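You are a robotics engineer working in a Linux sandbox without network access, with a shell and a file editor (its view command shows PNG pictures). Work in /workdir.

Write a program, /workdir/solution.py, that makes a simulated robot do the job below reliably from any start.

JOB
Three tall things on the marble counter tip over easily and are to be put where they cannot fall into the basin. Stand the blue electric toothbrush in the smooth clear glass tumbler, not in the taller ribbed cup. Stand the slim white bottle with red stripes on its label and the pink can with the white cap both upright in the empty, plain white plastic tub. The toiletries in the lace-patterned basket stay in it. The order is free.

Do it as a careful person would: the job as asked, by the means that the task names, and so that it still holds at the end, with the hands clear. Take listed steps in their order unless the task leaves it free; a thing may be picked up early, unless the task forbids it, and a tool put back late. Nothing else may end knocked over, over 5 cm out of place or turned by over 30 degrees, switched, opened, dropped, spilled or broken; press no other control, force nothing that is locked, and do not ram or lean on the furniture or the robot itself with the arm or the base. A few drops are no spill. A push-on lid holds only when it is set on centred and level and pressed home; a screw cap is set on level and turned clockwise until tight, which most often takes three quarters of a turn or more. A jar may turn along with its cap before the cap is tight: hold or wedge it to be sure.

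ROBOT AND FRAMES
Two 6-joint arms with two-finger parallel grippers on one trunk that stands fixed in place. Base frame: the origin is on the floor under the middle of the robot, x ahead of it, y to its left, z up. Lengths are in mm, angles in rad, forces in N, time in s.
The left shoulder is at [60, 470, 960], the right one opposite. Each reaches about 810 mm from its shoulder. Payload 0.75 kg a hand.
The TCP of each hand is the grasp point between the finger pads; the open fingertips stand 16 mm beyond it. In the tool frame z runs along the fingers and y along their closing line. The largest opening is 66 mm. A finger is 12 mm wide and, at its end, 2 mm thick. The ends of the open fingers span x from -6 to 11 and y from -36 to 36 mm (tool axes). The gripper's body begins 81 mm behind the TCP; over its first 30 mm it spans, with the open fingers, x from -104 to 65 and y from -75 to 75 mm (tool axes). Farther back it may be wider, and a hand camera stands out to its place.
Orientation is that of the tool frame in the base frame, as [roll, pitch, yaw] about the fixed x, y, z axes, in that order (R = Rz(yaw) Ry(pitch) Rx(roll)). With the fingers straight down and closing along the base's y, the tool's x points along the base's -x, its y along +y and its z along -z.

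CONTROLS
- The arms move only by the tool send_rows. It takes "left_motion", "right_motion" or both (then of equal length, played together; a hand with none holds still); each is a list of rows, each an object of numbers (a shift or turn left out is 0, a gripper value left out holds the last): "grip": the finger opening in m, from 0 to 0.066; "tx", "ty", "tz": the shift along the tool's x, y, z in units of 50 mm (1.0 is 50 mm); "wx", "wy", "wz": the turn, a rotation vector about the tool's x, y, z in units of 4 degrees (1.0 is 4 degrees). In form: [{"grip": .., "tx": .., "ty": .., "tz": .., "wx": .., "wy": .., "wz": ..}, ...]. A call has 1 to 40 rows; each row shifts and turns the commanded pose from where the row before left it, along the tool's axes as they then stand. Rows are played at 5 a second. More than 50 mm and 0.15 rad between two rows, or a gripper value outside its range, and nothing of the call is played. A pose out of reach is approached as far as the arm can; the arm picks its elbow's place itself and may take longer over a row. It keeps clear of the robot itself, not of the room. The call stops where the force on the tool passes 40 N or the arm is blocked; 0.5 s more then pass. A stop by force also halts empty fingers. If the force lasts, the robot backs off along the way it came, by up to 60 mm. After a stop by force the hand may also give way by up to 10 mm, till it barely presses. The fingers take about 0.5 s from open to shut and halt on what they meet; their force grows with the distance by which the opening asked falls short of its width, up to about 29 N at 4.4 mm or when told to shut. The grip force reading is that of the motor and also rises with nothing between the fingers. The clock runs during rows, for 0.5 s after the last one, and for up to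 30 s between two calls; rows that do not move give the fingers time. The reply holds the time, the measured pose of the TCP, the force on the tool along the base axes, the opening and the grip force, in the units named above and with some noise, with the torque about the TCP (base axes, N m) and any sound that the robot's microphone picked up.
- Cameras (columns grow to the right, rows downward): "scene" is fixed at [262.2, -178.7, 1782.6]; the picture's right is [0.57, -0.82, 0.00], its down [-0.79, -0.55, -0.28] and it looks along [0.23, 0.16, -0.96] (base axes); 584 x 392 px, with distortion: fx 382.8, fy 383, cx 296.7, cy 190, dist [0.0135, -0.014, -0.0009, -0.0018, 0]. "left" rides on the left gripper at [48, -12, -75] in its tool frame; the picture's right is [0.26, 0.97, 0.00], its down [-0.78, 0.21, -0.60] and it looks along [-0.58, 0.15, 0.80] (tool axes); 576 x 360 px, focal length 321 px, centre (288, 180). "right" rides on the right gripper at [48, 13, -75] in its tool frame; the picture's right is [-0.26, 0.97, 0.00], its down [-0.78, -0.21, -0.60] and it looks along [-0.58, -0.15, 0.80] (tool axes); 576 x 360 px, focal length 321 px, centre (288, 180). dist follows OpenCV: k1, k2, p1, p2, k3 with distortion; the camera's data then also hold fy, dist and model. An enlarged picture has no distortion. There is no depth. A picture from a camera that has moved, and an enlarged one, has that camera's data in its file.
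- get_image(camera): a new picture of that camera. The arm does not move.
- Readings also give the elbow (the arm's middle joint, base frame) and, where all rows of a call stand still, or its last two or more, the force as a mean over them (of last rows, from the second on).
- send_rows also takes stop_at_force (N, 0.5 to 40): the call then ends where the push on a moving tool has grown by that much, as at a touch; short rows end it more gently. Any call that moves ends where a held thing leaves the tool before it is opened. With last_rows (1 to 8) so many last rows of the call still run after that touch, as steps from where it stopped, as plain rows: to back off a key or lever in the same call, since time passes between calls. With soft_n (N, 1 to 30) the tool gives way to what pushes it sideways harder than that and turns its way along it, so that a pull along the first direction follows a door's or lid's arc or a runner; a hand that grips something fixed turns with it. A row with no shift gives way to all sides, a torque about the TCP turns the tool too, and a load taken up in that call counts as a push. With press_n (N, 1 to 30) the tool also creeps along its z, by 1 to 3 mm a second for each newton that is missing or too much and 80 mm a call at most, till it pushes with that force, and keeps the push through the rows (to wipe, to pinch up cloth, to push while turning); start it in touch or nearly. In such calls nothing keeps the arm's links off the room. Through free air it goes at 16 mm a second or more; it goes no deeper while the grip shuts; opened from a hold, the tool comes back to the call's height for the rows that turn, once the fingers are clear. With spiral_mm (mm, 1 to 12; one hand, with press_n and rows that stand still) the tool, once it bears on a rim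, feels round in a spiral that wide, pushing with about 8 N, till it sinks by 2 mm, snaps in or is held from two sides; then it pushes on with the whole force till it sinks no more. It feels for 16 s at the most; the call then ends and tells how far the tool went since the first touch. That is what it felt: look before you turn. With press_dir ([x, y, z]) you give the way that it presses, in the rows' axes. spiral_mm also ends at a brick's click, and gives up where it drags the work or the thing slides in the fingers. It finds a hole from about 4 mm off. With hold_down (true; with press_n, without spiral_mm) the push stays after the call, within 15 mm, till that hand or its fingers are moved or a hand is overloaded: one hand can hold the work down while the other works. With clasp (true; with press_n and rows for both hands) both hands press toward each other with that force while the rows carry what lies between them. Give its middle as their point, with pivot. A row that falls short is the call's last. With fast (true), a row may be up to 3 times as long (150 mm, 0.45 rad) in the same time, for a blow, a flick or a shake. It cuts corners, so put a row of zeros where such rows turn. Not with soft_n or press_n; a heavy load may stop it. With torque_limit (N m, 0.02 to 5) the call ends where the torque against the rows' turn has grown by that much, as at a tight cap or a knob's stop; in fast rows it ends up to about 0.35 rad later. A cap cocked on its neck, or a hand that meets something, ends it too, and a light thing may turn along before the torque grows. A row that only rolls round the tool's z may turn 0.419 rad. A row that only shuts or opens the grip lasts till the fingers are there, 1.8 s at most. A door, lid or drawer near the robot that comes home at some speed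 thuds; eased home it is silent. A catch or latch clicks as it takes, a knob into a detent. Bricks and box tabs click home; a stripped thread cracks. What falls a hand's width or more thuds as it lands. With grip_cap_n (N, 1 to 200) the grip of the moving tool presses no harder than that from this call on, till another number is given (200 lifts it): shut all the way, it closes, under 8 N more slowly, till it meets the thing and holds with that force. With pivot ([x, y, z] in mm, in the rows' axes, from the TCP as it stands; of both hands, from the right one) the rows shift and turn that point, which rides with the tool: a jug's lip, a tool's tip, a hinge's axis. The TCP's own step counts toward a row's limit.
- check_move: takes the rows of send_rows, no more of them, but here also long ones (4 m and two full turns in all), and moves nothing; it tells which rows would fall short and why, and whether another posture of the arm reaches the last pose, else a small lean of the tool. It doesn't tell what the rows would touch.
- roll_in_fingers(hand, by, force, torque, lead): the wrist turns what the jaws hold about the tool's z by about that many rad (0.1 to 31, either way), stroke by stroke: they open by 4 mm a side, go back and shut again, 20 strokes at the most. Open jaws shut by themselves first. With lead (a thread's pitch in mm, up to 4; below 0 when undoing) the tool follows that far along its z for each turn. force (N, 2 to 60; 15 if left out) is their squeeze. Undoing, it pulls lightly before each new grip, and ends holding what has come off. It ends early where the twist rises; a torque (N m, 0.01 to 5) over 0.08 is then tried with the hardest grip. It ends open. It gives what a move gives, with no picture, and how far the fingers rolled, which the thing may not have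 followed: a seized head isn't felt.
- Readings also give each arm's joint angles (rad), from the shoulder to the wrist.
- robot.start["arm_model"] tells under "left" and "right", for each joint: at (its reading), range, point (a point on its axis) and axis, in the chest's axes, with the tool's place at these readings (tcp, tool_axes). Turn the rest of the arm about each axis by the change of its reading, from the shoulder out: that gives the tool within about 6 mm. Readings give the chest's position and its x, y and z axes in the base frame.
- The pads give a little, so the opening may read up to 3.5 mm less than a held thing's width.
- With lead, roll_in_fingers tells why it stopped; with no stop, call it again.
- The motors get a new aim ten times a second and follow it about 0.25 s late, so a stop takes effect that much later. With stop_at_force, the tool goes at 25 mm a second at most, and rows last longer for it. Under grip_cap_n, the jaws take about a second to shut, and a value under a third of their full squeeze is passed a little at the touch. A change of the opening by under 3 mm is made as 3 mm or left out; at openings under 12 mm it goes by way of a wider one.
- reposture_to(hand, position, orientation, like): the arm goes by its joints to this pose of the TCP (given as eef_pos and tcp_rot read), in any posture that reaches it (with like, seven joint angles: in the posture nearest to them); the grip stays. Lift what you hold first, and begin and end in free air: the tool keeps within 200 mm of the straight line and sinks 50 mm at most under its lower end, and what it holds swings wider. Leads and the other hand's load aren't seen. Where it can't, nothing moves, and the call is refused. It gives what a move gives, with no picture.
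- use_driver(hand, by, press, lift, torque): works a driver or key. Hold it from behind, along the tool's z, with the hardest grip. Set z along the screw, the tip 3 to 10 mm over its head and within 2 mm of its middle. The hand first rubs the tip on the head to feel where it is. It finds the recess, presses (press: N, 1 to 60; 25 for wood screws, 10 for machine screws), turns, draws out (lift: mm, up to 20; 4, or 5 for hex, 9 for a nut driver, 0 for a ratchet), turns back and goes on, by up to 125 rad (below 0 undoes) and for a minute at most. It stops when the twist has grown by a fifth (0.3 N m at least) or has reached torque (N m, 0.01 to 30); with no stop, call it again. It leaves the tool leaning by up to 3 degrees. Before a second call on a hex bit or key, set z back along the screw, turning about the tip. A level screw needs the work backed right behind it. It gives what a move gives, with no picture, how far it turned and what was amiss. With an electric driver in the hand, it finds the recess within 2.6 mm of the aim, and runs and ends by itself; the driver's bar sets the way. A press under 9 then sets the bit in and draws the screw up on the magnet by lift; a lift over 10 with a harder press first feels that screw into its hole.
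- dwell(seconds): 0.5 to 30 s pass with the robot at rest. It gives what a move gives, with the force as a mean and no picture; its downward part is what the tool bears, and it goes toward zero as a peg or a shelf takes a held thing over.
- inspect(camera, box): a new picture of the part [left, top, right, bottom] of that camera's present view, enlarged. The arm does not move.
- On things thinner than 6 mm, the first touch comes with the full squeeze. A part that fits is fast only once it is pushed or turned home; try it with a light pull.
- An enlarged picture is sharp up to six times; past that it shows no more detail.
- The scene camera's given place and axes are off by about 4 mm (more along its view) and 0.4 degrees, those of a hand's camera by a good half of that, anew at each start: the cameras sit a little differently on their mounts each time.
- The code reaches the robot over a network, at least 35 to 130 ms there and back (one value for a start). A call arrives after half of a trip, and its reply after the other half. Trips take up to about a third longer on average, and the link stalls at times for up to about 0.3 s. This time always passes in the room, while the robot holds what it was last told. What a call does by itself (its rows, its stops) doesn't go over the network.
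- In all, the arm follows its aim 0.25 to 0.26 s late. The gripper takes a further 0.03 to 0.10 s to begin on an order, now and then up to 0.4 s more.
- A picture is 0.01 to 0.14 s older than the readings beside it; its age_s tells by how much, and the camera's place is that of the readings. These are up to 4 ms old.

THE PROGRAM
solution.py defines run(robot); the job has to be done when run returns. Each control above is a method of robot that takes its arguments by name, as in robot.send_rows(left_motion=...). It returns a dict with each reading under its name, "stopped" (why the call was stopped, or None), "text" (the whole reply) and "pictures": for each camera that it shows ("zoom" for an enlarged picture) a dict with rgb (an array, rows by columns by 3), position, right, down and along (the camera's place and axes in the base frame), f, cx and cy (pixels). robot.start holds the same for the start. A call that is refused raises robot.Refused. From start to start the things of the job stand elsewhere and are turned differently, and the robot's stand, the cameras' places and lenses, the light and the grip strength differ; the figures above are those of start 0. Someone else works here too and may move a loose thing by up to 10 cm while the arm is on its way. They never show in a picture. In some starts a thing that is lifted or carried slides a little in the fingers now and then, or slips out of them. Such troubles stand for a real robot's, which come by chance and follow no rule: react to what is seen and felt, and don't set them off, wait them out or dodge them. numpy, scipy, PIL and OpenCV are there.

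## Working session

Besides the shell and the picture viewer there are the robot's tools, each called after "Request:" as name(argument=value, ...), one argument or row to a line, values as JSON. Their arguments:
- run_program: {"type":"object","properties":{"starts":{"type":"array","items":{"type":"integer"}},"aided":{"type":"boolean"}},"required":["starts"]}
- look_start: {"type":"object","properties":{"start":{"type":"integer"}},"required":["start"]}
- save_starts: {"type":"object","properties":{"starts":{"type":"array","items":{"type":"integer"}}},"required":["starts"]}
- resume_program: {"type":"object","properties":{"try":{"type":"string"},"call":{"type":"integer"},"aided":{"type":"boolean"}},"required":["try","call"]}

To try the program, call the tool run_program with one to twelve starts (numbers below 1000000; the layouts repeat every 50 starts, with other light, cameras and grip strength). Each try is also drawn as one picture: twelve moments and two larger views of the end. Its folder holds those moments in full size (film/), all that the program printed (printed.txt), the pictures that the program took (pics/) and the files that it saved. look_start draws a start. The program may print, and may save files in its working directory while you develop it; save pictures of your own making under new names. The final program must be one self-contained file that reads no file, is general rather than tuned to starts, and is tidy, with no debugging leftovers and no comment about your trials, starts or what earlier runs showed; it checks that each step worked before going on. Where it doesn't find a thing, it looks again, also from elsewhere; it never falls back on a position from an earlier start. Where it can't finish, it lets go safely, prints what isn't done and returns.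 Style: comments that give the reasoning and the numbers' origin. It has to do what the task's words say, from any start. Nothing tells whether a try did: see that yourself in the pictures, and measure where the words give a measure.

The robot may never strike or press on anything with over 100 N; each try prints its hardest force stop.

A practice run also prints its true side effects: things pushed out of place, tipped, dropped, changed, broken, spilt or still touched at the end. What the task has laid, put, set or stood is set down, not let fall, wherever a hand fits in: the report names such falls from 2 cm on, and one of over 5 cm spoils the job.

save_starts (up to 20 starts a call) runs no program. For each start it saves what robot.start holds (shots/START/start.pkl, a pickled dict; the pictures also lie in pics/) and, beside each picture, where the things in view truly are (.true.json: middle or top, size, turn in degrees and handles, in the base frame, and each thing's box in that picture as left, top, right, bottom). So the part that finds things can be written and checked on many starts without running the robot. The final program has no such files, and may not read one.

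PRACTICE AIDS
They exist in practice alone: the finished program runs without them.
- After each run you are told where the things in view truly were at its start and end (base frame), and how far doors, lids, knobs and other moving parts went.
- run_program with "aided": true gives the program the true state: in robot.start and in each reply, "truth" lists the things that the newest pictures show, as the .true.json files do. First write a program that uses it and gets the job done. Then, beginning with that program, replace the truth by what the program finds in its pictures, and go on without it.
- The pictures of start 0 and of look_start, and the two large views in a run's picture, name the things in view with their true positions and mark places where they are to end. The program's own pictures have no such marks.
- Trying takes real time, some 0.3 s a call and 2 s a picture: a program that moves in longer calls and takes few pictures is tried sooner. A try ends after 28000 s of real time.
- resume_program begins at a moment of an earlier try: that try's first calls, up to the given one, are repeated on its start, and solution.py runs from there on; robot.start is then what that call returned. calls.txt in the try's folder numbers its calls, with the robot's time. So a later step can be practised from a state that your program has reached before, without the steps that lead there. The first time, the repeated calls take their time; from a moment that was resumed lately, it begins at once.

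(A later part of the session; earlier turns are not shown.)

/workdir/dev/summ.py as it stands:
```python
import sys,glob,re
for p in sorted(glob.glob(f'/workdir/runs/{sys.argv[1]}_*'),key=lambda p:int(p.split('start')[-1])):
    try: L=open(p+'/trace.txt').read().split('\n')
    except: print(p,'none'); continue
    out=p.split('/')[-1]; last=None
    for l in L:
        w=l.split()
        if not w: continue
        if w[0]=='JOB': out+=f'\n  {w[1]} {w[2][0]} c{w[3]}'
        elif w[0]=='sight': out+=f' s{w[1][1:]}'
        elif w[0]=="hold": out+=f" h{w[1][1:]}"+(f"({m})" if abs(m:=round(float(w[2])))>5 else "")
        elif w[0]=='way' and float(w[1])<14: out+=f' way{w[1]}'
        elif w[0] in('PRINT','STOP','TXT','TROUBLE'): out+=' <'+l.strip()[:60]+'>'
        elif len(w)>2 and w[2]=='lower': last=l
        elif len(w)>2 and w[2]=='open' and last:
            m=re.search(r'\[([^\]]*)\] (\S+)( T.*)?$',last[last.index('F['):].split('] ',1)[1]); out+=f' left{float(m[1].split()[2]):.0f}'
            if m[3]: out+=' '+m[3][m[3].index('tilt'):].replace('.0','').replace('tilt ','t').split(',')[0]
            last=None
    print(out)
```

Request:
run_program(
  starts=[19,29,30,32,33,34,35,52,54,55,56,57],
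  aided=true,
)

```text
start 19: the program ran to its end; ended at 196 s after 143 calls; force stops 0; side effects: none; picture: runs/012_start19/film.png
truly, at the start (base frame, mm): electric toothbrush middle [399.0, -92.0, 1002.0], turned 104.0 degrees; tooth glass top [501.0, -101.0, 907.0], turned -32.0 degrees; colour developer bottle middle [577.0, 269.0, 966.0], turned -89.0 degrees; white plastic tub top [488.0, 74.0, 899.0], turned 152.0 degrees; hair mousse can middle [613.0, -17.0, 985.0], turned -102.0 degrees; electric toothbrush head middle [411.0, -89.0, 1103.0], turned to 0.0 degrees (shut 0.0, open 360.0); white plastic tub middle [488.0, 74.0, 934.0], turned 152.0 degrees; tooth glass middle [501.0, -101.0, 941.0], turned -32.0 degrees; hair gel tube middle [712.0, 114.0, 1015.0], turned -135.0 degrees; deodorant stick middle [714.0, 193.0, 985.0], turned -110.0 degrees; hair colour box middle [635.0, -995.0, 972.0], turned -172.0 degrees
truly, at the end (base frame, mm): electric toothbrush middle [498.0, -101.0, 1014.0], turned 95.0 degrees; tooth glass top [501.0, -101.0, 907.0], turned -32.0 degrees; colour developer bottle middle [462.0, 53.0, 970.0], turned -96.0 degrees; hair mousse can middle [515.0, 90.0, 989.0], turned -81.0 degrees; electric toothbrush head middle [510.0, -100.0, 1115.0], turned to 0.0 degrees (shut 0.0, open 360.0); electric toothbrush button middle [517.0, -99.0, 997.0], slid to -0.0 (shut 0.0, open 4.0); tooth glass middle [501.0, -101.0, 941.0], turned -32.0 degrees; white plastic tub middle [488.0, 74.0, 934.0], turned 152.0 degrees
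truly, parts that move: electric toothbrush head turns from 0 (shut) to 360 (open) degrees: 0 at the start, 0 to 0 on the way, 0 at the end; electric toothbrush button slides from 0 (shut) to 4 (open) mm: -0 at the start, -0 to -0 on the way, -0 at the end; basin hot tap turns from 0 (shut) to 180 (open) degrees: 0 at the start, 0 to 0 on the way, 0 at the end
cpu 51

start 29: the program ran to its end; ended at 260 s after 190 calls; force stops 0; side effects: none; picture: runs/012_start29/film.png
truly, at the start (base frame, mm): electric toothbrush middle [426.0, -191.0, 1002.0], turned -43.0 degrees; colour developer bottle middle [590.0, 118.0, 966.0], turned 150.0 degrees; white plastic tub top [464.0, -67.0, 899.0], turned 91.0 degrees; hair mousse can middle [675.0, -151.0, 985.0], turned -114.0 degrees; electric toothbrush head middle [418.0, -200.0, 1103.0], turned to -0.0 degrees (shut 0.0, open 360.0); electric toothbrush button middle [413.0, -205.0, 985.0], slid to -0.0 (shut 0.0, open 4.0); white plastic tub middle [464.0, -67.0, 934.0], turned 91.0 degrees; tooth glass middle [550.0, -193.0, 941.0], turned 105.0 degrees; hair gel tube middle [712.0, 64.0, 1015.0], turned -135.0 degrees
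truly, at the end (base frame, mm): electric toothbrush middle [556.0, -196.0, 1014.0], turned -43.0 degrees; colour developer bottle middle [479.0, -55.0, 970.0], turned 111.0 degrees; hair mousse can middle [418.0, -67.0, 989.0], turned -134.0 degrees; white plastic tub middle [444.0, -63.0, 934.0], turned 81.0 degrees; electric toothbrush head middle [548.0, -205.0, 1115.0], turned to -0.0 degrees (shut 0.0, open 360.0); electric toothbrush button middle [543.0, -210.0, 997.0], slid to -0.0 (shut 0.0, open 4.0)
truly, parts that move: electric toothbrush head turns from 0 (shut) to 360 (open) degrees: -0 at the start, -0 to -0 on the way, -0 at the end; electric toothbrush button slides from 0 (shut) to 4 (open) mm: -0 at the start, -0 to -0 on the way, -0 at the end; basin hot tap turns from 0 (shut) to 180 (open) degrees: 0 at the start, 0 to 0 on the way, 0 at the end; basin plug rod slides from 0 (shut) to 20 (open) mm: -0 at the start, -0 to -0 on the way, -0 at the end; basin plug slides from 0 (shut) to 8 (open) mm: 8 at the start, 8 to 8 on the way, 8 at the end
cpu 70 76:the can slid in the fingers; looking again

start 30: the program ran to its end; ended at 315 s after 222 calls; force stops 1, the hardest at 40 N; side effects: none; picture: runs/012_start30/film.png
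truly, at the start (base frame, mm): electric toothbrush middle [399.0, -144.0, 1002.0], turned -150.0 degrees; colour developer bottle middle [543.0, 9.0, 966.0], turned 35.0 degrees; hair mousse can middle [703.0, -151.0, 985.0], turned -32.0 degrees; tooth glass middle [497.0, -277.0, 941.0], turned -166.0 degrees; white plastic tub middle [537.0, -148.0, 934.0], turned 90.0 degrees
truly, at the end (base frame, mm): electric toothbrush middle [498.0, -275.0, 1014.0], turned -172.0 degrees; tooth glass top [497.0, -277.0, 907.0], turned -166.0 degrees; colour developer bottle middle [512.0, -161.0, 970.0], turned 21.0 degrees; hair mousse can middle [567.0, -132.0, 989.0], turned -3.0 degrees; electric toothbrush head middle [496.0, -263.0, 1115.0], turned to 0.0 degrees (shut 0.0, open 360.0); tooth glass middle [497.0, -277.0, 941.0], turned -166.0 degrees; white plastic tub middle [537.0, -148.0, 934.0], turned 90.0 degrees
truly, parts that move: electric toothbrush head turns from 0 (shut) to 360 (open) degrees: -0 at the start, -0 to -0 on the way, 0 at the end; basin hot tap turns from 0 (shut) to 180 (open) degrees: 0 at the start, 0 to 0 on the way, 0 at the end; basin plug rod slides from 0 (shut) to 20 (open) mm: -0 at the start, -0 to -0 on the way, -0 at the end; electric toothbrush button slides from 0 (shut) to 4 (open) mm: -0 at the start, -0 to -0 on the way, -0 at the end
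cpu 76 35:the can does not come to stand at its place | 44:the can slid in the fingers; looking again | 79:the right arm was stopped: stopped in row 4 (right hand): the force on the tool passed its limit at 40 N (the readings are from after the stop); the commanded pose is now the measured one; looking again

start 32: the program ran to its end; ended at 235 s after 169 calls; force stops 0; side effects: none; picture: runs/012_start32/film.png
truly, at the start (base frame, mm): electric toothbrush middle [443.0, -209.0, 1002.0], turned 23.0 degrees; tooth glass top [530.0, -170.0, 907.0], turned 168.0 degrees; colour developer bottle middle [519.0, 101.0, 966.0], turned -110.0 degrees; white plastic tub top [486.0, -22.0, 899.0], turned 85.0 degrees; hair mousse can middle [623.0, 84.0, 985.0], turned -10.0 degrees; white plastic tub middle [486.0, -22.0, 934.0], turned 85.0 degrees; electric toothbrush head middle [448.0, -220.0, 1103.0], turned to -0.0 degrees (shut 0.0, open 360.0); electric toothbrush button middle [450.0, -227.0, 985.0], slid to -0.0 (shut 0.0, open 4.0); washing machine power key middle [221.0, -779.0, 768.0], slid to -0.0 (shut 0.0, open 4.0); tooth glass middle [530.0, -170.0, 941.0], turned 168.0 degrees; hair gel tube middle [712.0, 64.0, 1015.0], turned -135.0 degrees
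truly, at the end (base frame, mm): electric toothbrush middle [531.0, -171.0, 1014.0], turned 21.0 degrees; tooth glass top [530.0, -170.0, 907.0], turned 168.0 degrees; colour developer bottle middle [516.0, -6.0, 970.0], turned -136.0 degrees; white plastic tub top [486.0, -22.0, 899.0], turned 85.0 degrees; hair mousse can middle [455.0, -31.0, 989.0], turned -7.0 degrees; electric toothbrush head middle [536.0, -183.0, 1115.0], turned to -1.1 degrees (shut 0.0, open 360.0); electric toothbrush button middle [538.0, -190.0, 997.0], slid to -0.0 (shut 0.0, open 4.0); white plastic tub middle [486.0, -22.0, 934.0], turned 85.0 degrees
truly, parts that move: electric toothbrush head turns from 0 (shut) to 360 (open) degrees: -0 at the start, -1.1 to 0.1 on the way, -1.1 at the end; electric toothbrush button slides from 0 (shut) to 4 (open) mm: -0 at the start, -0 to -0 on the way, -0 at the end; washing machine power key slides from 0 (shut) to 4 (open) mm: -0 at the start, -0 to -0 on the way, -0 at the end; basin hot tap turns from 0 (shut) to 180 (open) degrees: 0 at the start, 0 to 0 on the way, 0 at the end; basin plug rod slides from 0 (shut) to 20 (open) mm: -0 at the start, -0 to -0 on the way, -0 at the end
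cpu 63 27:the left arm was stopped: stopped in row 1 (left hand): the held thing left the tool; the commanded pose is now the measured one; looking again

start 33: the program ran to its end; ended at 207 s after 143 calls; force stops 0; side effects: none; picture: runs/012_start33/film.png
truly, at the start (base frame, mm): electric toothbrush middle [484.0, -149.0, 1002.0], turned 138.0 degrees; tooth glass top [585.0, -171.0, 907.0], turned -84.0 degrees; colour developer bottle middle [613.0, 59.0, 966.0], turned 175.0 degrees; white plastic tub top [445.0, -27.0, 899.0], turned 168.0 degrees; hair mousse can middle [563.0, -70.0, 985.0], turned -102.0 degrees; electric toothbrush head middle [492.0, -140.0, 1103.0], turned to -0.0 degrees (shut 0.0, open 360.0); electric toothbrush button middle [497.0, -135.0, 985.0], slid to -0.0 (shut 0.0, open 4.0); white plastic tub middle [445.0, -27.0, 934.0], turned 168.0 degrees; tooth glass middle [585.0, -171.0, 941.0], turned -84.0 degrees; hair gel tube middle [712.0, 64.0, 1015.0], turned -135.0 degrees
truly, at the end (base frame, mm): electric toothbrush middle [581.0, -172.0, 1014.0], turned 132.0 degrees; colour developer bottle middle [463.0, 0.0, 970.0], turned 168.0 degrees; white plastic tub top [445.0, -27.0, 899.0], turned 168.0 degrees; hair mousse can middle [423.0, -54.0, 989.0], turned -87.0 degrees; white plastic tub middle [445.0, -27.0, 934.0], turned 168.0 degrees
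truly, parts that move: electric toothbrush head turns from 0 (shut) to 360 (open) degrees: -0 at the start, -0 to -0 on the way, -0 at the end; electric toothbrush button slides from 0 (shut) to 4 (open) mm: -0 at the start, -0 to -0 on the way, -0 at the end
cpu 49

start 34: the program ran to its end; ended at 210 s after 155 calls; force stops 0; side effects: none; picture: runs/012_start34/film.png
truly, at the start (base frame, mm): electric toothbrush middle [405.0, -134.0, 1002.0], turned -116.0 degrees; tooth glass top [534.0, -180.0, 907.0], turned -129.0 degrees; colour developer bottle middle [610.0, 116.0, 966.0], turned -140.0 degrees; white plastic tub top [474.0, -14.0, 899.0], turned 114.0 degrees; hair mousse can middle [713.0, -117.0, 985.0], turned -89.0 degrees; electric toothbrush head middle [394.0, -129.0, 1103.0], turned to 0.0 degrees (shut 0.0, open 360.0); electric toothbrush button middle [388.0, -126.0, 985.0], slid to -0.0 (shut 0.0, open 4.0); white plastic tub middle [474.0, -14.0, 934.0], turned 114.0 degrees; tooth glass middle [534.0, -180.0, 941.0], turned -129.0 degrees
truly, at the end (base frame, mm): electric toothbrush middle [531.0, -180.0, 1014.0], turned -130.0 degrees; colour developer bottle middle [503.0, -18.0, 970.0], turned -155.0 degrees; white plastic tub top [474.0, -14.0, 899.0], turned 114.0 degrees; hair mousse can middle [435.0, -13.0, 989.0], turned -110.0 degrees; electric toothbrush head middle [522.0, -173.0, 1115.0], turned to -0.0 degrees (shut 0.0, open 360.0); electric toothbrush button middle [516.0, -168.0, 997.0], slid to -0.0 (shut 0.0, open 4.0); white plastic tub middle [474.0, -14.0, 934.0], turned 114.0 degrees
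truly, parts that move: electric toothbrush head turns from 0 (shut) to 360 (open) degrees: 0 at the start, 0 to 0 on the way, -0 at the end; electric toothbrush button slides from 0 (shut) to 4 (open) mm: -0 at the start, -0 to -0 on the way, -0 at the end; basin hot tap turns from 0 (shut) to 180 (open) degrees: 0 at the start, 0 to 0 on the way, 0 at the end; basin plug rod slides from 0 (shut) to 20 (open) mm: -0 at the start, -0 to -0 on the way, -0 at the end
cpu 53

start 35: the program ran to its end; ended at 238 s after 169 calls; force stops 0; side effects: none; picture: runs/012_start35/film.png
truly, at the start (base frame, mm): electric toothbrush middle [420.0, -179.0, 1002.0], turned -23.0 degrees; tooth glass top [561.0, -171.0, 907.0], turned 127.0 degrees; colour developer bottle middle [578.0, 174.0, 966.0], turned 13.0 degrees; white plastic tub top [515.0, -17.0, 899.0], turned -3.0 degrees; hair mousse can middle [688.0, -55.0, 985.0], turned 125.0 degrees; electric toothbrush head middle [415.0, -190.0, 1103.0], turned to -0.0 degrees (shut 0.0, open 360.0); white plastic tub middle [515.0, -17.0, 934.0], turned -3.0 degrees; electric toothbrush button middle [413.0, -197.0, 985.0], slid to -0.0 (shut 0.0, open 4.0); tooth glass middle [561.0, -171.0, 941.0], turned 127.0 degrees; hair gel tube middle [712.0, 64.0, 1015.0], turned -135.0 degrees; deodorant stick middle [714.0, 143.0, 985.0], turned -110.0 degrees
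truly, at the end (base frame, mm): electric toothbrush middle [557.0, -175.0, 1014.0], turned -31.0 degrees; colour developer bottle middle [501.0, 13.0, 970.0], turned -11.0 degrees; hair mousse can middle [526.0, -34.0, 989.0], turned 174.0 degrees; electric toothbrush head middle [551.0, -185.0, 1115.0], turned to 0.0 degrees (shut 0.0, open 360.0); electric toothbrush button middle [547.0, -191.0, 997.0], slid to -0.0 (shut 0.0, open 4.0)
truly, parts that move: electric toothbrush head turns from 0 (shut) to 360 (open) degrees: -0 at the start, -0 to -0 on the way, 0 at the end; electric toothbrush button slides from 0 (shut) to 4 (open) mm: -0 at the start, -0 to -0 on the way, -0 at the end
cpu 59 21:the bottle is not before the fingers; looking again

start 52: the program ran to its end; ended at 448 s after 254 calls; force stops 0; side effects: developer tipped; developer was dropped, not set down; picture: runs/012_start52/film.png
truly, at the start (base frame, mm): electric toothbrush middle [484.0, -145.0, 1002.0], turned 158.0 degrees; colour developer bottle middle [522.0, 149.0, 966.0], turned -61.0 degrees; white plastic tub top [443.0, -32.0, 899.0], turned -175.0 degrees; hair mousse can middle [617.0, 90.0, 985.0], turned -42.0 degrees; white plastic tub middle [443.0, -32.0, 934.0], turned -175.0 degrees; electric toothbrush head middle [488.0, -134.0, 1103.0], turned to -0.0 degrees (shut 0.0, open 360.0); hair gel tube middle [712.0, 64.0, 1015.0], turned -135.0 degrees; tooth glass middle [596.0, -186.0, 941.0], turned 178.0 degrees
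truly, at the end (base frame, mm): electric toothbrush middle [598.0, -188.0, 1014.0], turned 142.0 degrees; colour developer bottle middle [524.0, 49.0, 917.0], turned 42.0 degrees; white plastic tub top [443.0, -32.0, 899.0], turned -175.0 degrees; hair mousse can middle [432.0, 0.0, 989.0], turned -48.0 degrees; white plastic tub middle [443.0, -32.0, 934.0], turned -175.0 degrees
truly, parts that move: electric toothbrush head turns from 0 (shut) to 360 (open) degrees: -0 at the start, -0 to -0 on the way, -0 at the end; electric toothbrush button slides from 0 (shut) to 4 (open) mm: -0 at the start, -0 to -0 on the way, -0 at the end; basin hot tap turns from 0 (shut) to 180 (open) degrees: 0 at the start, 0 to 0 on the way, 0 at the end; basin plug slides from 0 (shut) to 8 (open) mm: 8 at the start, 8 to 8 on the way, 8 at the end; basin plug rod slides from 0 (shut) to 20 (open) mm: -0 at the start, -0 to -0 on the way, -0 at the end
cpu 165 80:the bottle does not come to stand at its place | 87:the bottle slid in the fingers; looking again | 111:the left arm was stopped: stopped in row 7 (left hand): the held thing left the tool; the commanded pose is now the measured one; looking again | 133:the bottle is not before the fingers; looking again | 163:the left arm was stopped: stopped in row 8 (left hand): the held thing left the tool; the commanded pose is now the measured one; looking again | 254:Not done: the bottle is not seen standing in the tub.

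start 54: the program ran to its end; ended at 203 s after 141 calls; force stops 0; side effects: none; picture: runs/012_start54/film.png
truly, at the start (base frame, mm): electric toothbrush middle [409.0, -206.0, 1002.0], turned -44.0 degrees; tooth glass top [528.0, -238.0, 907.0], turned -168.0 degrees; colour developer bottle middle [622.0, 191.0, 966.0], turned 95.0 degrees; white plastic tub top [454.0, -75.0, 899.0], turned 125.0 degrees; hair mousse can middle [696.0, -189.0, 985.0], turned -64.0 degrees; electric toothbrush head middle [401.0, -215.0, 1103.0], turned to -0.0 degrees (shut 0.0, open 360.0); electric toothbrush button middle [396.0, -220.0, 985.0], slid to -0.0 (shut 0.0, open 4.0); tooth glass middle [528.0, -238.0, 941.0], turned -168.0 degrees; white plastic tub middle [454.0, -75.0, 934.0], turned 125.0 degrees; hair gel tube middle [712.0, 14.0, 1015.0], turned -135.0 degrees; deodorant stick middle [714.0, 93.0, 985.0], turned -110.0 degrees
truly, at the end (base frame, mm): electric toothbrush middle [525.0, -239.0, 1014.0], turned -59.0 degrees; tooth glass top [528.0, -238.0, 907.0], turned -168.0 degrees; colour developer bottle middle [477.0, -46.0, 970.0], turned 34.0 degrees; white plastic tub top [454.0, -75.0, 899.0], turned 125.0 degrees; hair mousse can middle [440.0, -98.0, 989.0], turned -56.0 degrees; electric toothbrush head middle [515.0, -245.0, 1115.0], turned to 0.0 degrees (shut 0.0, open 360.0); white plastic tub middle [454.0, -75.0, 934.0], turned 125.0 degrees; electric toothbrush button middle [508.0, -249.0, 997.0], slid to -0.0 (shut 0.0, open 4.0)
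truly, parts that move: electric toothbrush head turns from 0 (shut) to 360 (open) degrees: -0 at the start, -0 to -0 on the way, 0 at the end; electric toothbrush button slides from 0 (shut) to 4 (open) mm: -0 at the start, -0 to -0 on the way, -0 at the end; basin hot tap turns from 0 (shut) to 180 (open) degrees: 0 at the start, 0 to 0 on the way, 0 at the end; basin plug rod slides from 0 (shut) to 20 (open) mm: -0 at the start, -0 to -0 on the way, -0 at the end
cpu 51

start 55: the program ran to its end; ended at 197 s after 144 calls; force stops 0; side effects: none; picture: runs/012_start55/film.png
truly, at the start (base frame, mm): electric toothbrush middle [495.0, -209.0, 1002.0], turned -50.0 degrees; tooth glass top [587.0, -181.0, 907.0], turned 98.0 degrees; colour developer bottle middle [575.0, 214.0, 966.0], turned 114.0 degrees; white plastic tub top [459.0, -9.0, 899.0], turned 4.0 degrees; hair mousse can middle [605.0, -53.0, 985.0], turned -25.0 degrees; white plastic tub middle [459.0, -9.0, 934.0], turned 4.0 degrees; electric toothbrush head middle [486.0, -217.0, 1103.0], turned to -0.0 degrees (shut 0.0, open 360.0); electric toothbrush button middle [480.0, -221.0, 985.0], slid to -0.0 (shut 0.0, open 4.0); hair gel tube middle [712.0, 64.0, 1015.0], turned -135.0 degrees; tooth glass middle [587.0, -181.0, 941.0], turned 98.0 degrees; deodorant stick middle [714.0, 143.0, 985.0], turned -110.0 degrees
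truly, at the end (base frame, mm): electric toothbrush middle [585.0, -184.0, 1014.0], turned -52.0 degrees; colour developer bottle middle [473.0, 31.0, 970.0], turned 83.0 degrees; hair mousse can middle [456.0, -38.0, 989.0], turned -5.0 degrees; white plastic tub middle [459.0, -9.0, 934.0], turned 3.0 degrees; electric toothbrush head middle [575.0, -192.0, 1115.0], turned to 0.0 degrees (shut 0.0, open 360.0)
truly, parts that move: electric toothbrush head turns from 0 (shut) to 360 (open) degrees: -0 at the start, -0 to -0 on the way, 0 at the end; electric toothbrush button slides from 0 (shut) to 4 (open) mm: -0 at the start, -0 to -0 on the way, -0 at the end; basin hot tap turns from 0 (shut) to 180 (open) degrees: 0 at the start, 0 to 0 on the way, 0 at the end; basin plug slides from 0 (shut) to 8 (open) mm: 8 at the start, 8 to 8 on the way, 8 at the end; basin plug rod slides from 0 (shut) to 20 (open) mm: -0 at the start, -0 to -0 on the way, -0 at the end
cpu 48

start 56: the program ran to its end; ended at 216 s after 152 calls; force stops 2, the hardest at 40 N; side effects: none; picture: runs/012_start56/film.png
truly, at the start (base frame, mm): electric toothbrush middle [454.0, -95.0, 1002.0], turned -87.0 degrees; tooth glass top [564.0, -129.0, 907.0], turned -169.0 degrees; colour developer bottle middle [543.0, 316.0, 966.0], turned 39.0 degrees; white plastic tub top [463.0, 38.0, 899.0], turned -118.0 degrees; hair mousse can middle [684.0, -56.0, 985.0], turned -82.0 degrees; white plastic tub middle [463.0, 38.0, 934.0], turned -118.0 degrees; electric toothbrush head middle [442.0, -96.0, 1103.0], turned to -0.0 degrees (shut 0.0, open 360.0); hair gel tube middle [712.0, 114.0, 1015.0], turned -135.0 degrees; deodorant stick middle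 [714.0, 193.0, 985.0], turned -110.0 degrees; tooth glass middle [564.0, -129.0, 941.0], turned -169.0 degrees; hair colour box middle [635.0, -995.0, 972.0], turned -172.0 degrees; dental floss card middle [719.0, 258.0, 968.0], turned -95.0 degrees; soap pump middle [775.0, -652.0, 1103.0], slid to -0.0 (shut 0.0, open 13.0)
truly, at the end (base frame, mm): electric toothbrush middle [563.0, -131.0, 1014.0], turned -96.0 degrees; tooth glass top [564.0, -129.0, 907.0], turned -169.0 degrees; colour developer bottle middle [510.0, 29.0, 970.0], turned -37.0 degrees; hair mousse can middle [450.0, 44.0, 989.0], turned -107.0 degrees; white plastic tub middle [463.0, 38.0, 934.0], turned -118.0 degrees; electric toothbrush head middle [551.0, -130.0, 1115.0], turned to -0.0 degrees (shut 0.0, open 360.0)
truly, parts that move: electric toothbrush head turns from 0 (shut) to 360 (open) degrees: -0 at the start, -0 to -0 on the way, -0 at the end; soap pump slides from 0 (shut) to 13 (open) mm: -0 at the start, -0 to -0 on the way, -0 at the end; electric toothbrush button slides from 0 (shut) to 4 (open) mm: -0 at the start, -0 to -0 on the way, -0 at the end; basin hot tap turns from 0 (shut) to 180 (open) degrees: 0 at the start, 0 to 0 on the way, 0 at the end; basin plug rod slides from 0 (shut) to 20 (open) mm: -0 at the start, -0 to -0 on the way, -0 at the end
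cpu 50 71:the right arm was stopped: stopped in row 3 (right hand): the force on the tool passed its limit at 40 N (the readings are from after the stop); the commanded pose is now the measured one | 73:the right arm was stopped: stopped in row 4 (right hand): the force on the tool passed its limit at 40 N (the readings are from after the stop); the commanded pose is now the measured one

start 57: the program ran to its end; ended at 196 s after 142 calls; force stops 0; side effects: none; picture: runs/012_start57/film.png
truly, at the start (base frame, mm): electric toothbrush middle [470.0, -155.0, 1002.0], turned -79.0 degrees; tooth glass top [585.0, -153.0, 907.0], turned 45.0 degrees; colour developer bottle middle [603.0, 102.0, 966.0], turned -165.0 degrees; white plastic tub top [440.0, 22.0, 899.0], turned 93.0 degrees; hair mousse can middle [573.0, 2.0, 985.0], turned 162.0 degrees; white plastic tub middle [440.0, 22.0, 934.0], turned 93.0 degrees; electric toothbrush head middle [458.0, -157.0, 1103.0], turned to -0.0 degrees (shut 0.0, open 360.0); electric toothbrush button middle [451.0, -159.0, 985.0], slid to -0.0 (shut 0.0, open 4.0); hair colour box middle [635.0, -995.0, 972.0], turned -172.0 degrees; tooth glass middle [585.0, -153.0, 941.0], turned 45.0 degrees
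truly, at the end (base frame, mm): electric toothbrush middle [585.0, -156.0, 1014.0], turned -81.0 degrees; tooth glass top [585.0, -153.0, 907.0], turned 45.0 degrees; colour developer bottle middle [404.0, 38.0, 970.0], turned -166.0 degrees; white plastic tub top [440.0, 22.0, 899.0], turned 94.0 degrees; hair mousse can middle [474.0, 11.0, 989.0], turned 170.0 degrees; white plastic tub middle [440.0, 22.0, 934.0], turned 94.0 degrees; electric toothbrush head middle [573.0, -157.0, 1115.0], turned to -0.0 degrees (shut 0.0, open 360.0)
truly, parts that move: electric toothbrush head turns from 0 (shut) to 360 (open) degrees: -0 at the start, -0 to -0 on the way, -0 at the end; electric toothbrush button slides from 0 (shut) to 4 (open) mm: -0 at the start, -0 to -0 on the way, -0 at the end; basin hot tap turns from 0 (shut) to 180 (open) degrees: 0 at the start, 0 to 0 on the way, 0 at the end; basin plug slides from 0 (shut) to 8 (open) mm: 8 at the start, 8 to 8 on the way, 8 at the end; basin plug rod slides from 0 (shut) to 20 (open) mm: -0 at the start, -0 to -0 on the way, -0 at the end
cpu 48
```

```bash
cd /workdir/dev; python summ.py 012 | cut -c1-330 | grep -v "^$" | head -80
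```

```text
012_start19
  can l c0.36 s.45 s.48 s.49 s.43 h.41 h.41 h.38 h.44 left-4 t1 z[899 s.50
  brush r c0.12 s.12 s.34 s.37 s.44 s.46 h.29 way12.31 h.33 h.33 h.37 left0 t1 z[907 s.36
  bottle l c0.11 s.27 s.31 s.27 s.25 h.20 h.23 h.19 h.22 left-0 t0 z[899 s.28
012_start29
  bottle l c0.28 s.18 s.29 s.30 s.26 h.15 way11.07 h.15 h.15 h.15 left3 t0 z[899 s.24
  can r c0.20 s.38 s.43 s.34 s.33 h.26(18) <TROUBLE the can slid in the fingers 0 T[675.0, -150.0, 991.0> h.27(19) left0 t1 z[895 <PRINT the can slid in the fingers; looking again>
  can r c0.26 s.37 s.37 s.35 s.35 h.29 way12.56 h.29 h.29 way12.28 h.30 way8.72 h.29 way-3.87 h.28 way-3.63 h.27 way-3.69 h.27 way-2.01 h.26 way-1.48 h.27 way1.81 h.30 h.35 left0 t0 z[899 s.41
  brush r c0.01 s.35 s.39 s.42 s.47 h.32 h.25 h.22 h.34 left-1 t2 z[907 s.36
012_start30
  can r c0.34 s.47 s.50 s.49 s.48 s.46 h.33(18) <TROUBLE the can slid in the fingers 0 T[697.0, -153.0, 989.0> h.36(18) <PRINT the can does not come to stand at its place> left1 t1 z[895 <PRINT the can slid in the fingers; looking again>
  can r c0.19 s.46 s.47 s.49 s.43 s.42 <STOP stopped in row 4 (right hand): the force on the tool pa> <TROUBLE the right arm was stopped: stopped in row 4 (right h> h.35 left-0 t0 z[895 <PRINT the right arm was stopped: stopped in row 4 (right han>
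  can r c0.23 s.46 s.51 s.53 s.54 h.43 h.41 h.44 h.46 left-2 t1 z[899 s.50
  brush r c0.07 s.31 s.37 s.47 s.44 h.30 h.40 h.35 h.30 left-0 t1 z[907 s.38
  bottle r c0.07 s.22 s.24 s.29 s.27 h.13 way13.84 h.15 way13.85 h.17 h.22 left-3 t0 z[899 s.32
012_start32
  bottle l c0.15 s.21 s.24 s.27 s.27 h.10 <STOP stopped in row 1 (left hand): the held thing left the t> <TROUBLE the left arm was stopped: stopped in row 1 (left han> <PRINT the left arm was stopped: stopped in row 1 (left hand)>
  brush r c0.15 s.40 s.39 s.43 s.43 h.39 h.40 h.35 h.40 left0 t1 z[907 s.38
  bottle l c0.17 s.22 s.27 s.21 s.26 h.13 h.13 h.14 h.08 left0 t0 z[899 s.24
  can l c0.12 s.45 s.41 s.36 s.41 h.30 h.37 h.41 h.42 left1 t1 z[899 s.42
012_start33
  brush r c0.14 s.34 s.46 s.50 s.51 h.38 h.31 h.31 h.37 left-2 t1 z[907 s.45
  bottle l c0.14 s.20 s.20 s.16 s.15 h.11 h.06 h.10 h.10 left3 t1 z[899 s.23
  can r c0.09 s.38 s.35 s.31 s.30 h.27 h.27 h.33 h.34 left-1 t1 z[899 s.36
012_start34
  bottle l c0.42 s.20 s.26 s.27 s.30 h.12 h.13 h.06 h.06 left1 t1 z[899 s.23
  can r c0.39 s.42 s.41 s.35 s.42 h.41 h.37 h.38 h.32 h.36 h.37 h.36 h.45 h.39 left10 t2 z[899 s.40
  brush r c0.01 s.37 s.42 s.50 s.50 h.41 h.41 h.37 h.43 left-0 t0 z[907 s.43
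012_start35
  bottle l c0.84 s.08 s.12 s.06 <PRINT the bottle is not before the fingers; looking again>
  bottle l c0.83 s.24 s.32 s.31 s.30 h.21 h.24 h.21 h.18 left-2 t2 z[899 s.26
  can r c0.80 s.41 s.47 s.51 s.47 h.36 h.35 h.40 h.41 left3 t2 z[899 s.48
  brush r c0.01 s.25 s.37 s.42 s.45 h.33 h.27 h.32 h.35 left-1 t0 z[907 s.35
012_start52
  brush r c0.12 s.41 s.45 s.45 s.47 h.44 way10.87 h.38 h.43 h.42 left-2 t2 z[907 s.38
  bottle l c0.11 s.27 s.25 s.24 s.28 h.12(14) <TROUBLE the bottle slid in the fingers 0 T[521.0, 147.0, 974> h.11(-11) <PRINT the bottle does not come to stand at its place> left27 t3 z[895 <PRINT the bottle slid in the fingers; looking again>
  bottle l c0.12 s.24 s.21 s.24 s.20 h.14 <STOP stopped in row 7 (left hand): the held thing left the t> <TROUBLE the left arm was stopped: stopped in row 7 (left han> <PRINT the left arm was stopped: stopped in row 7 (left hand)>
  bottle l c0.17 s0.01 s.06 <PRINT the bottle is not before the fingers; looking again>
  can l c0.02 s.44 s.43 s.43 s.44 h.39 <STOP stopped in row 8 (left hand): the held thing left the t> <TROUBLE the left arm was stopped: stopped in row 8 (left han> <PRINT the left arm was stopped: stopped in row 8 (left hand)>
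  can l c0.01 s.39 s.43 s.41 s.40 h.33 h.37 h.38(9) h.36(8) left-2 t3 z[899 s.38 <PRINT Not done: the bottle is not seen standing in the tub.>
012_start54
  brush r c0.41 s.36 s.41 s.38 s.36 h.33 h.43 h.31 h.29 left1 t2 z[907 s.41
  bottle l c0.40 s.28 s.29 s.27 s.30 h.22 h.17 h.14 h.12 left-3 t0 z[899 s.24
  can r c0.14 s.47 s.53 s.51 s.52 h.42 h.49 h.44 h.43 left-2 t0 z[899 s.47
012_start55
  bottle l c0.17 s.25 s.27 s.26 s.26 h.13 way13.52 h.24 h.22 h.15 left0 t2 z[899 s.22
  can r c0.15 s.35 s.35 s.34 s.30 h.27 h.25 h.29 h.26 left-0 t1 z[899 s.38
  brush r c0.01 s.29 s.38 s.39 s.36 h.30 h.33 h.27 h.31 left0 t0 z[907 s.34
012_start56
  bottle l c0.65 s.28 s.32 s.29 s.26 h.17 h.23 h.21 h.18 left-2 t2 z[898 s.27
  can r c0.49 s.46 s.49 s.48 s.43 h.37 <STOP stopped in row 3 (right hand): the force on the tool pa> <PRINT the right arm was stopped: stopped in row 3 (right han> h.40 <STOP stopped in row 4 (right hand): the force on the tool pa> <PRINT the right arm was stopped: stopped in row 4 (right han> h.34 way8.34 h.39 way12.97 h.34 h.
  brush r c0.01 s.33 s.37 s.31 s.37 h.36 h.34 h.31 h.36 left0 t1 z[907 s.37
012_start57
  brush r c0.12 s.29 s.45 s.44 s.45 h.31 h.33 h.35 h.40 left2 t1 z[907 s.43
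  can l c0.10 s.41 s.45 s.41 s.40 h.36 h.39 h.41 h.38 left4 t1 z[899 s.41
  bottle l c0.06 s.23 s.26 s.18 s.19 h.16 h.14 h.14 h.15 left4 t4 z[898 s.27
```

```bash
cd /workdir/dev; awk '/JOB bottle/{p=1} p' ../runs/012_start52/trace.txt | grep -v "approach\|^sight\|^glass\|^brush\|^can\|^tub" | sed 's/  */ /g' | cut -c1-215 | head -62
```

```text
JOB bottle left 0.11 [ 521.4 151.2 1022. ] [-7.5 30. ] [ 460.5 -59.8 1026. ] -37.50 T[522.0, 149.0, 966.0] tilt 0 z[895.0, 1037.0]
way 53.76 [181.2 53.8] T[522.0, 149.0, 966.0] tilt 0 z[895.0, 1037.0]
bottle 0.62 bottle@[521.5 151.2 895. ] ax[0. 0.] T[522.0, 149.0, 966.0] tilt 0 z[895.0, 1037.0]
 67 t100.1 shut [ 522.8 135.1 1028.5 -6.6 29.9 -3.6] lead[ 1.3 -2.4 -2.9] w19.8 F[-6.8, 8.8, 0.2] T[522.0, 149.0, 966.0] tilt 0 z[895.0, 1037.0]
 68 t101.8 rise [ 524.1 132.4 1042.3 -6.1 31.1 -2.9] lead[-0. 0.3 13.3] w19.8 F[-2.2, 5.1, -8.2] T[522.0, 147.0, 966.0] tilt 0 z[895.0, 1037.0]
 69 t103.2 rise [ 523.1 133. 1050.3 -6.3 30.9 -2.9] lead[-0.3 2.4 21.5] w19.8 F[3.9, -6.5, -5.4] T[521.0, 147.0, 974.0] tilt 0 z[903.0, 1045.0]
hold 0.12 14.25 [ 0.4 -1.6 -0.7] 19.80 T[521.0, 147.0, 974.0] tilt 0 z[903.0, 1045.0]
TROUBLE the bottle slid in the fingers 0 T[521.0, 147.0, 974.0] tilt 0 z[903.0, 1045.0]
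 71 t104.9 lower [ 524. 135.6 1050.8 -6.5 29.7 -3.6] lead[-2.3 1.8 16. ] w19.8 F[12.8, -16.2, -0.5] [ 2.5 0. 9. 1. -0.3 0.4] 5.10 T[524.0, 149.0, 974.0] tilt 1 z[902.0, 1046.0]
 72 t106.1 lower [ 523.8 136.1 1048.3 -6.5 29.5 -3.7] lead[-2.1 1.3 13.5] w19.8 F[12.5, -14.0, 0.2] [ 2.3 0.5 6.5 1. -0.5 0.3] 0.00 T[524.0, 150.0, 972.0] tilt 2 z[900.0, 1044.0]
 73 t107.3 lower [ 521.7 135.4 1043. -7.5 29.8 -4.1] lead[-1.6 1.6 13.8] w19.8 F[13.2, -14.9, 0.2] [ 0.2 -0.2 1.2 -0. -0.3 -0.1] 0.00 T[522.0, 149.0, 967.0] tilt 2 z[895.0, 1038.0]
 74 t108.5 lower [ 521.3 136.4 1042.9 -7.8 29.2 -4.4] lead[-1.2 0.6 8.9] w19.8 F[11.5, -14.0, 1.3] [-0.2 0.8 1.1 -0.3 -0.9 -0.4] 4.90 T[522.0, 149.0, 967.0] tilt 2 z[895.0, 1039.0]
 75 t109.7 lower [ 521.6 136.5 1042.9 -8. 28.7 -4.6] lead[-1.5 0.5 3.9] w19.8 F[10.8, -13.0, 3.3] [ 0.1 0.9 1.1 -0.5 -1.4 -0.6] 9.90 T[522.0, 149.0, 967.0] tilt 2 z[895.0, 1039.0]
 76 t110.9 lower [ 521.5 136.9 1042.8 -8.1 28.4 -4.8] lead[-1.4 0.1 -1. ] w19.8 F[9.9, -11.9, 6.1] [ 0. 1.3 1. -0.6 -1.6 -0.8] 14.80 T[522.0, 150.0, 967.0] tilt 2 z[895.0, 1039.0]
 77 t112.1 lower [ 521.2 136.8 1042.8 -8.1 28.1 -4.8] lead[-1.1 0.2 -6. ] w19.8 F[7.3, -8.7, 6.6] [-0.3 1.2 1. -0.6 -1.9 -0.8] 19.80 T[522.0, 150.0, 967.0] tilt 2 z[895.0, 1039.0]
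 78 t113.2 lower [ 521.2 136.9 1042.7 -8.5 27.5 -5. ] lead[ -1.1 0.1 -10.9] w19.8 F[9.0, -11.3, 9.9] [-0.3 1.3 0.9 -1. -2.6 -1. ] 24.70 T[522.0, 150.0, 967.0] tilt 2 z[895.0, 1039.0]
hold 0.11 -11.49 [-0. -1.6 0.1] 19.80 T[519.0, 151.0, 968.0] tilt 2 z[896.0, 1040.0]
PRINT the bottle does not come to stand at its place
 81 t116.5 lower [ 520.5 137.7 1045.9 -8.1 28.7 -5.1] lead[-0.4 -0.7 -0.7] w19.8 F[2.7, -5.0, 2.9] [ 1.5 0.3 30.2 0.6 -0.9 -0.5] 13.09 T[522.0, 150.0, 970.0] tilt 3 z[897.0, 1042.0]
 82 t117.9 lower [ 520.7 138.3 1043.1 -8.3 27.7 -5.4] lead[ -0.6 -1.3 -10. ] w19.8 F[3.4, -5.4, 9.3] [ 1.7 0.9 27.4 0.4 -1.9 -0.9] 22.36 T[522.0, 150.0, 967.0] tilt 3 z[895.0, 1039.0]
 83 t119.3 lower [ 521.6 137.7 1042.6 -8.6 26.4 -5.5] lead[ -1.5 -0.7 -20.5] w19.8 F[6.3, -7.7, 12.6] [ 2.6 0.3 26.9 0.2 -3.2 -1. ] 32.81 T[523.0, 150.0, 967.0] tilt 3 z[895.0, 1039.0]
 84 t120.7 lower [ 522.2 137.6 1042.6 -9. 25.5 -5.9] lead[ -2.1 -0.6 -31.2] w19.8 F[3.6, -4.0, 18.1] [ 3.2 0.2 26.9 -0.3 -4.1 -1.4] 43.56 T[523.0, 150.0, 967.0] tilt 3 z[895.0, 1039.0]
 86 t124.3 open [ 519.3 138.8 1047.9 -8.2 29.5 -4.6] lead[ 0.8 -1.8 7.1] w66.0 F[-3.3, 0.6, -3.0] T[520.0, 149.0, 966.0] tilt 0 z[895.0, 1037.0]
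 87 t127.0 back [ 451.9 145.3 1074.7 -8.3 29.3 -4.5] lead[-3.6 2.1 7.3] w66.0 F[10.5, -12.3, 0.2] T[520.0, 149.0, 966.0] tilt 0 z[895.0, 1037.0]
PRINT the bottle slid in the fingers; looking again
way 55.28 [ 55.3 172.9] T[520.0, 149.0, 966.0] tilt 0 z[895.0, 1037.0]
bottle 0.66 bottle@[519.9 151.9 895. ] ax[0. 0.] T[520.0, 149.0, 966.0] tilt 0 z[895.0, 1037.0]
JOB bottle left 0.12 [ 519.9 151.9 1022. ] [-0. 24.] [ 460.5 -59.8 1026. ] -22.50 T[520.0, 149.0, 966.0] tilt 0 z[895.0, 1037.0]
way 52.47 [180.3 52.5] T[520.0, 149.0, 966.0] tilt 0 z[895.0, 1037.0]
bottle 0.64 bottle@[519.9 151.9 895. ] ax[0. 0.] T[520.0, 149.0, 966.0] tilt 0 z[895.0, 1037.0]
 105 t154.1 shut [ 519.9 133.6 1026.2 0.7 24.1 -5.4] lead[ 1.3 -1.6 -2.9] w20.1 F[-7.4, 9.5, 0.6] T[521.0, 148.0, 966.0] tilt 0 z[895.0, 1037.0]
 106 t155.9 rise [ 521. 131.4 1034.9 1.3 25.3 -3.8] lead[ 0.2 0.6 18.4] w20.1 F[-1.9, 2.9, -8.9] T[520.0, 147.0, 974.0] tilt 2 z[902.0, 1046.0]
 107 t157.5 rise [ 520.1 133.5 1052.2 0.8 24.6 -5. ] lead[ 0. 0.7 22.4] w20.1 F[-0.2, -0.1, -9.5] T[520.0, 148.0, 991.0] tilt 1 z[920.0, 1063.0]
hold 0.14 -0.10 [ 0.2 -0.3 -0.5] 20.10 T[520.0, 148.0, 991.0] tilt 1 z[920.0, 1063.0]
way 26.00 [26. 28.8] T[520.0, 148.0, 991.0] tilt 1 z[920.0, 1063.0]
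 STOP stopped in row 7 (left hand): the held thing left the tool; the commanded pose is now the measured one
TROUBLE the left arm was stopped: stopped in row 7 (left hand): the held thing left the tool; the commanded pose is now the measured one 0 T[536.0, 60.0, 917.0] tilt 90 z[887.0, 947.0]
 110 t162.4 open [ 475.9 106.6 1134.3 -6.9 25.4 -4.4] lead[ 0. 0. -0.1] w66.0 F[-1.7, 3.1, -1.3] T[524.0, 49.0, 917.0] tilt 90 z[892.0, 942.0]
 111 t165.3 back [ 405.8 111.1 1151.4 -6.8 25.9 -3.8] lead[-2.5 4.3 7.3] w66.0 F[8.7, -13.5, 4.1] T[524.0, 49.0, 917.0] tilt 90 z[892.0, 942.0]
PRINT the left arm was stopped: stopped in row 7 (left hand): the held thing left the tool; the commanded pose is now the measured one; looking again
way 106.82 [108.9 171.5] T[524.0, 49.0, 917.0] tilt 90 z[892.0, 942.0]
bottle 0.24 bottle@[ 589.7 -197.4 907. ] ax[0. 0.] T[524.0, 49.0, 917.0] tilt 90 z[892.0, 942.0]
way 127.06 [179.8 132.8] T[524.0, 49.0, 917.0] tilt 90 z[892.0, 942.0]
bottle 0.26 bottle@[513. 30. 895.] ax[0. 0.] T[524.0, 49.0, 917.0] tilt 90 z[892.0, 942.0]
way 131.68 [132.4 180.1] T[524.0, 49.0, 917.0] tilt 90 z[892.0, 942.0]
way 218.55 [220.6 218.6] T[524.0, 49.0, 917.0] tilt 90 z[892.0, 942.0]
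bottle 0.31 bottle@[472.2 120.6 895. ] ax[0. 0.] T[524.0, 49.0, 917.0] tilt 90 z[892.0, 942.0]
way 217.90 [226.3 217.9] T[524.0, 49.0, 917.0] tilt 90 z[892.0, 942.0]
JOB bottle left 0.17 [ 479.6 117.3 1022. ] [-22.5 36. ] [ 460.5 -59.7 1026. ] -45.00 T[524.0, 49.0, 917.0] tilt 90 z[892.0, 942.0]
way 53.89 [179.4 53.9] T[524.0, 49.0, 917.0] tilt 90 z[892.0, 942.0]
bottle 0.24 bottle@[ 589.7 -197.3 907. ] ax[0. 0.] T[524.0, 49.0, 917.0] tilt 90 z[892.0, 942.0]
 132 t207.6 open [ 413.1 145. 1024.3 -23.2 35.3 -0.6] lead[-1.5 -0.1 -7.5] w66.0 F[0.1, -2.7, 5.0] T[524.0, 49.0, 917.0] tilt 90 z[892.0, 942.0]
 133 t210.4 back [ 348.8 172.4 1045.3 -23. 36.2 -0. ] lead[-2.9 0.7 2.2] w66.0 F[8.7, -10.6, -1.1] T[524.0, 49.0, 917.0] tilt 90 z[892.0, 942.0]
PRINT the bottle is not before the fingers; looking again
way 61.03 [ 61. 180.1] T[524.0, 49.0, 917.0] tilt 90 z[892.0, 942.0]
bottle 0.24 bottle@[ 589.7 -197.3 907. ] ax[0. 0.] T[524.0, 49.0, 917.0] tilt 90 z[892.0, 942.0]
way 124.18 [180.4 132.8] T[524.0, 49.0, 917.0] tilt 90 z[892.0, 942.0]
bottle 0.29 bottle@[515.4 30.3 895. ] ax[0. 0.] T[524.0, 49.0, 917.0] tilt 90 z[892.0, 942.0]
way 131.61 [132.5 180.1] T[524.0, 49.0, 917.0] tilt 90 z[892.0, 942.0]
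way 218.53 [222.1 218.5] T[524.0, 49.0, 917.0] tilt 90 z[892.0, 942.0]
bottle 0.25 bottle@[459.6 -85.5 899. ] ax[0. 0.] T[524.0, 49.0, 917.0] tilt 90 z[892.0, 942.0]
way 217.90 [226. 217.9] T[524.0, 49.0, 917.0] tilt 90 z[892.0, 942.0]
```

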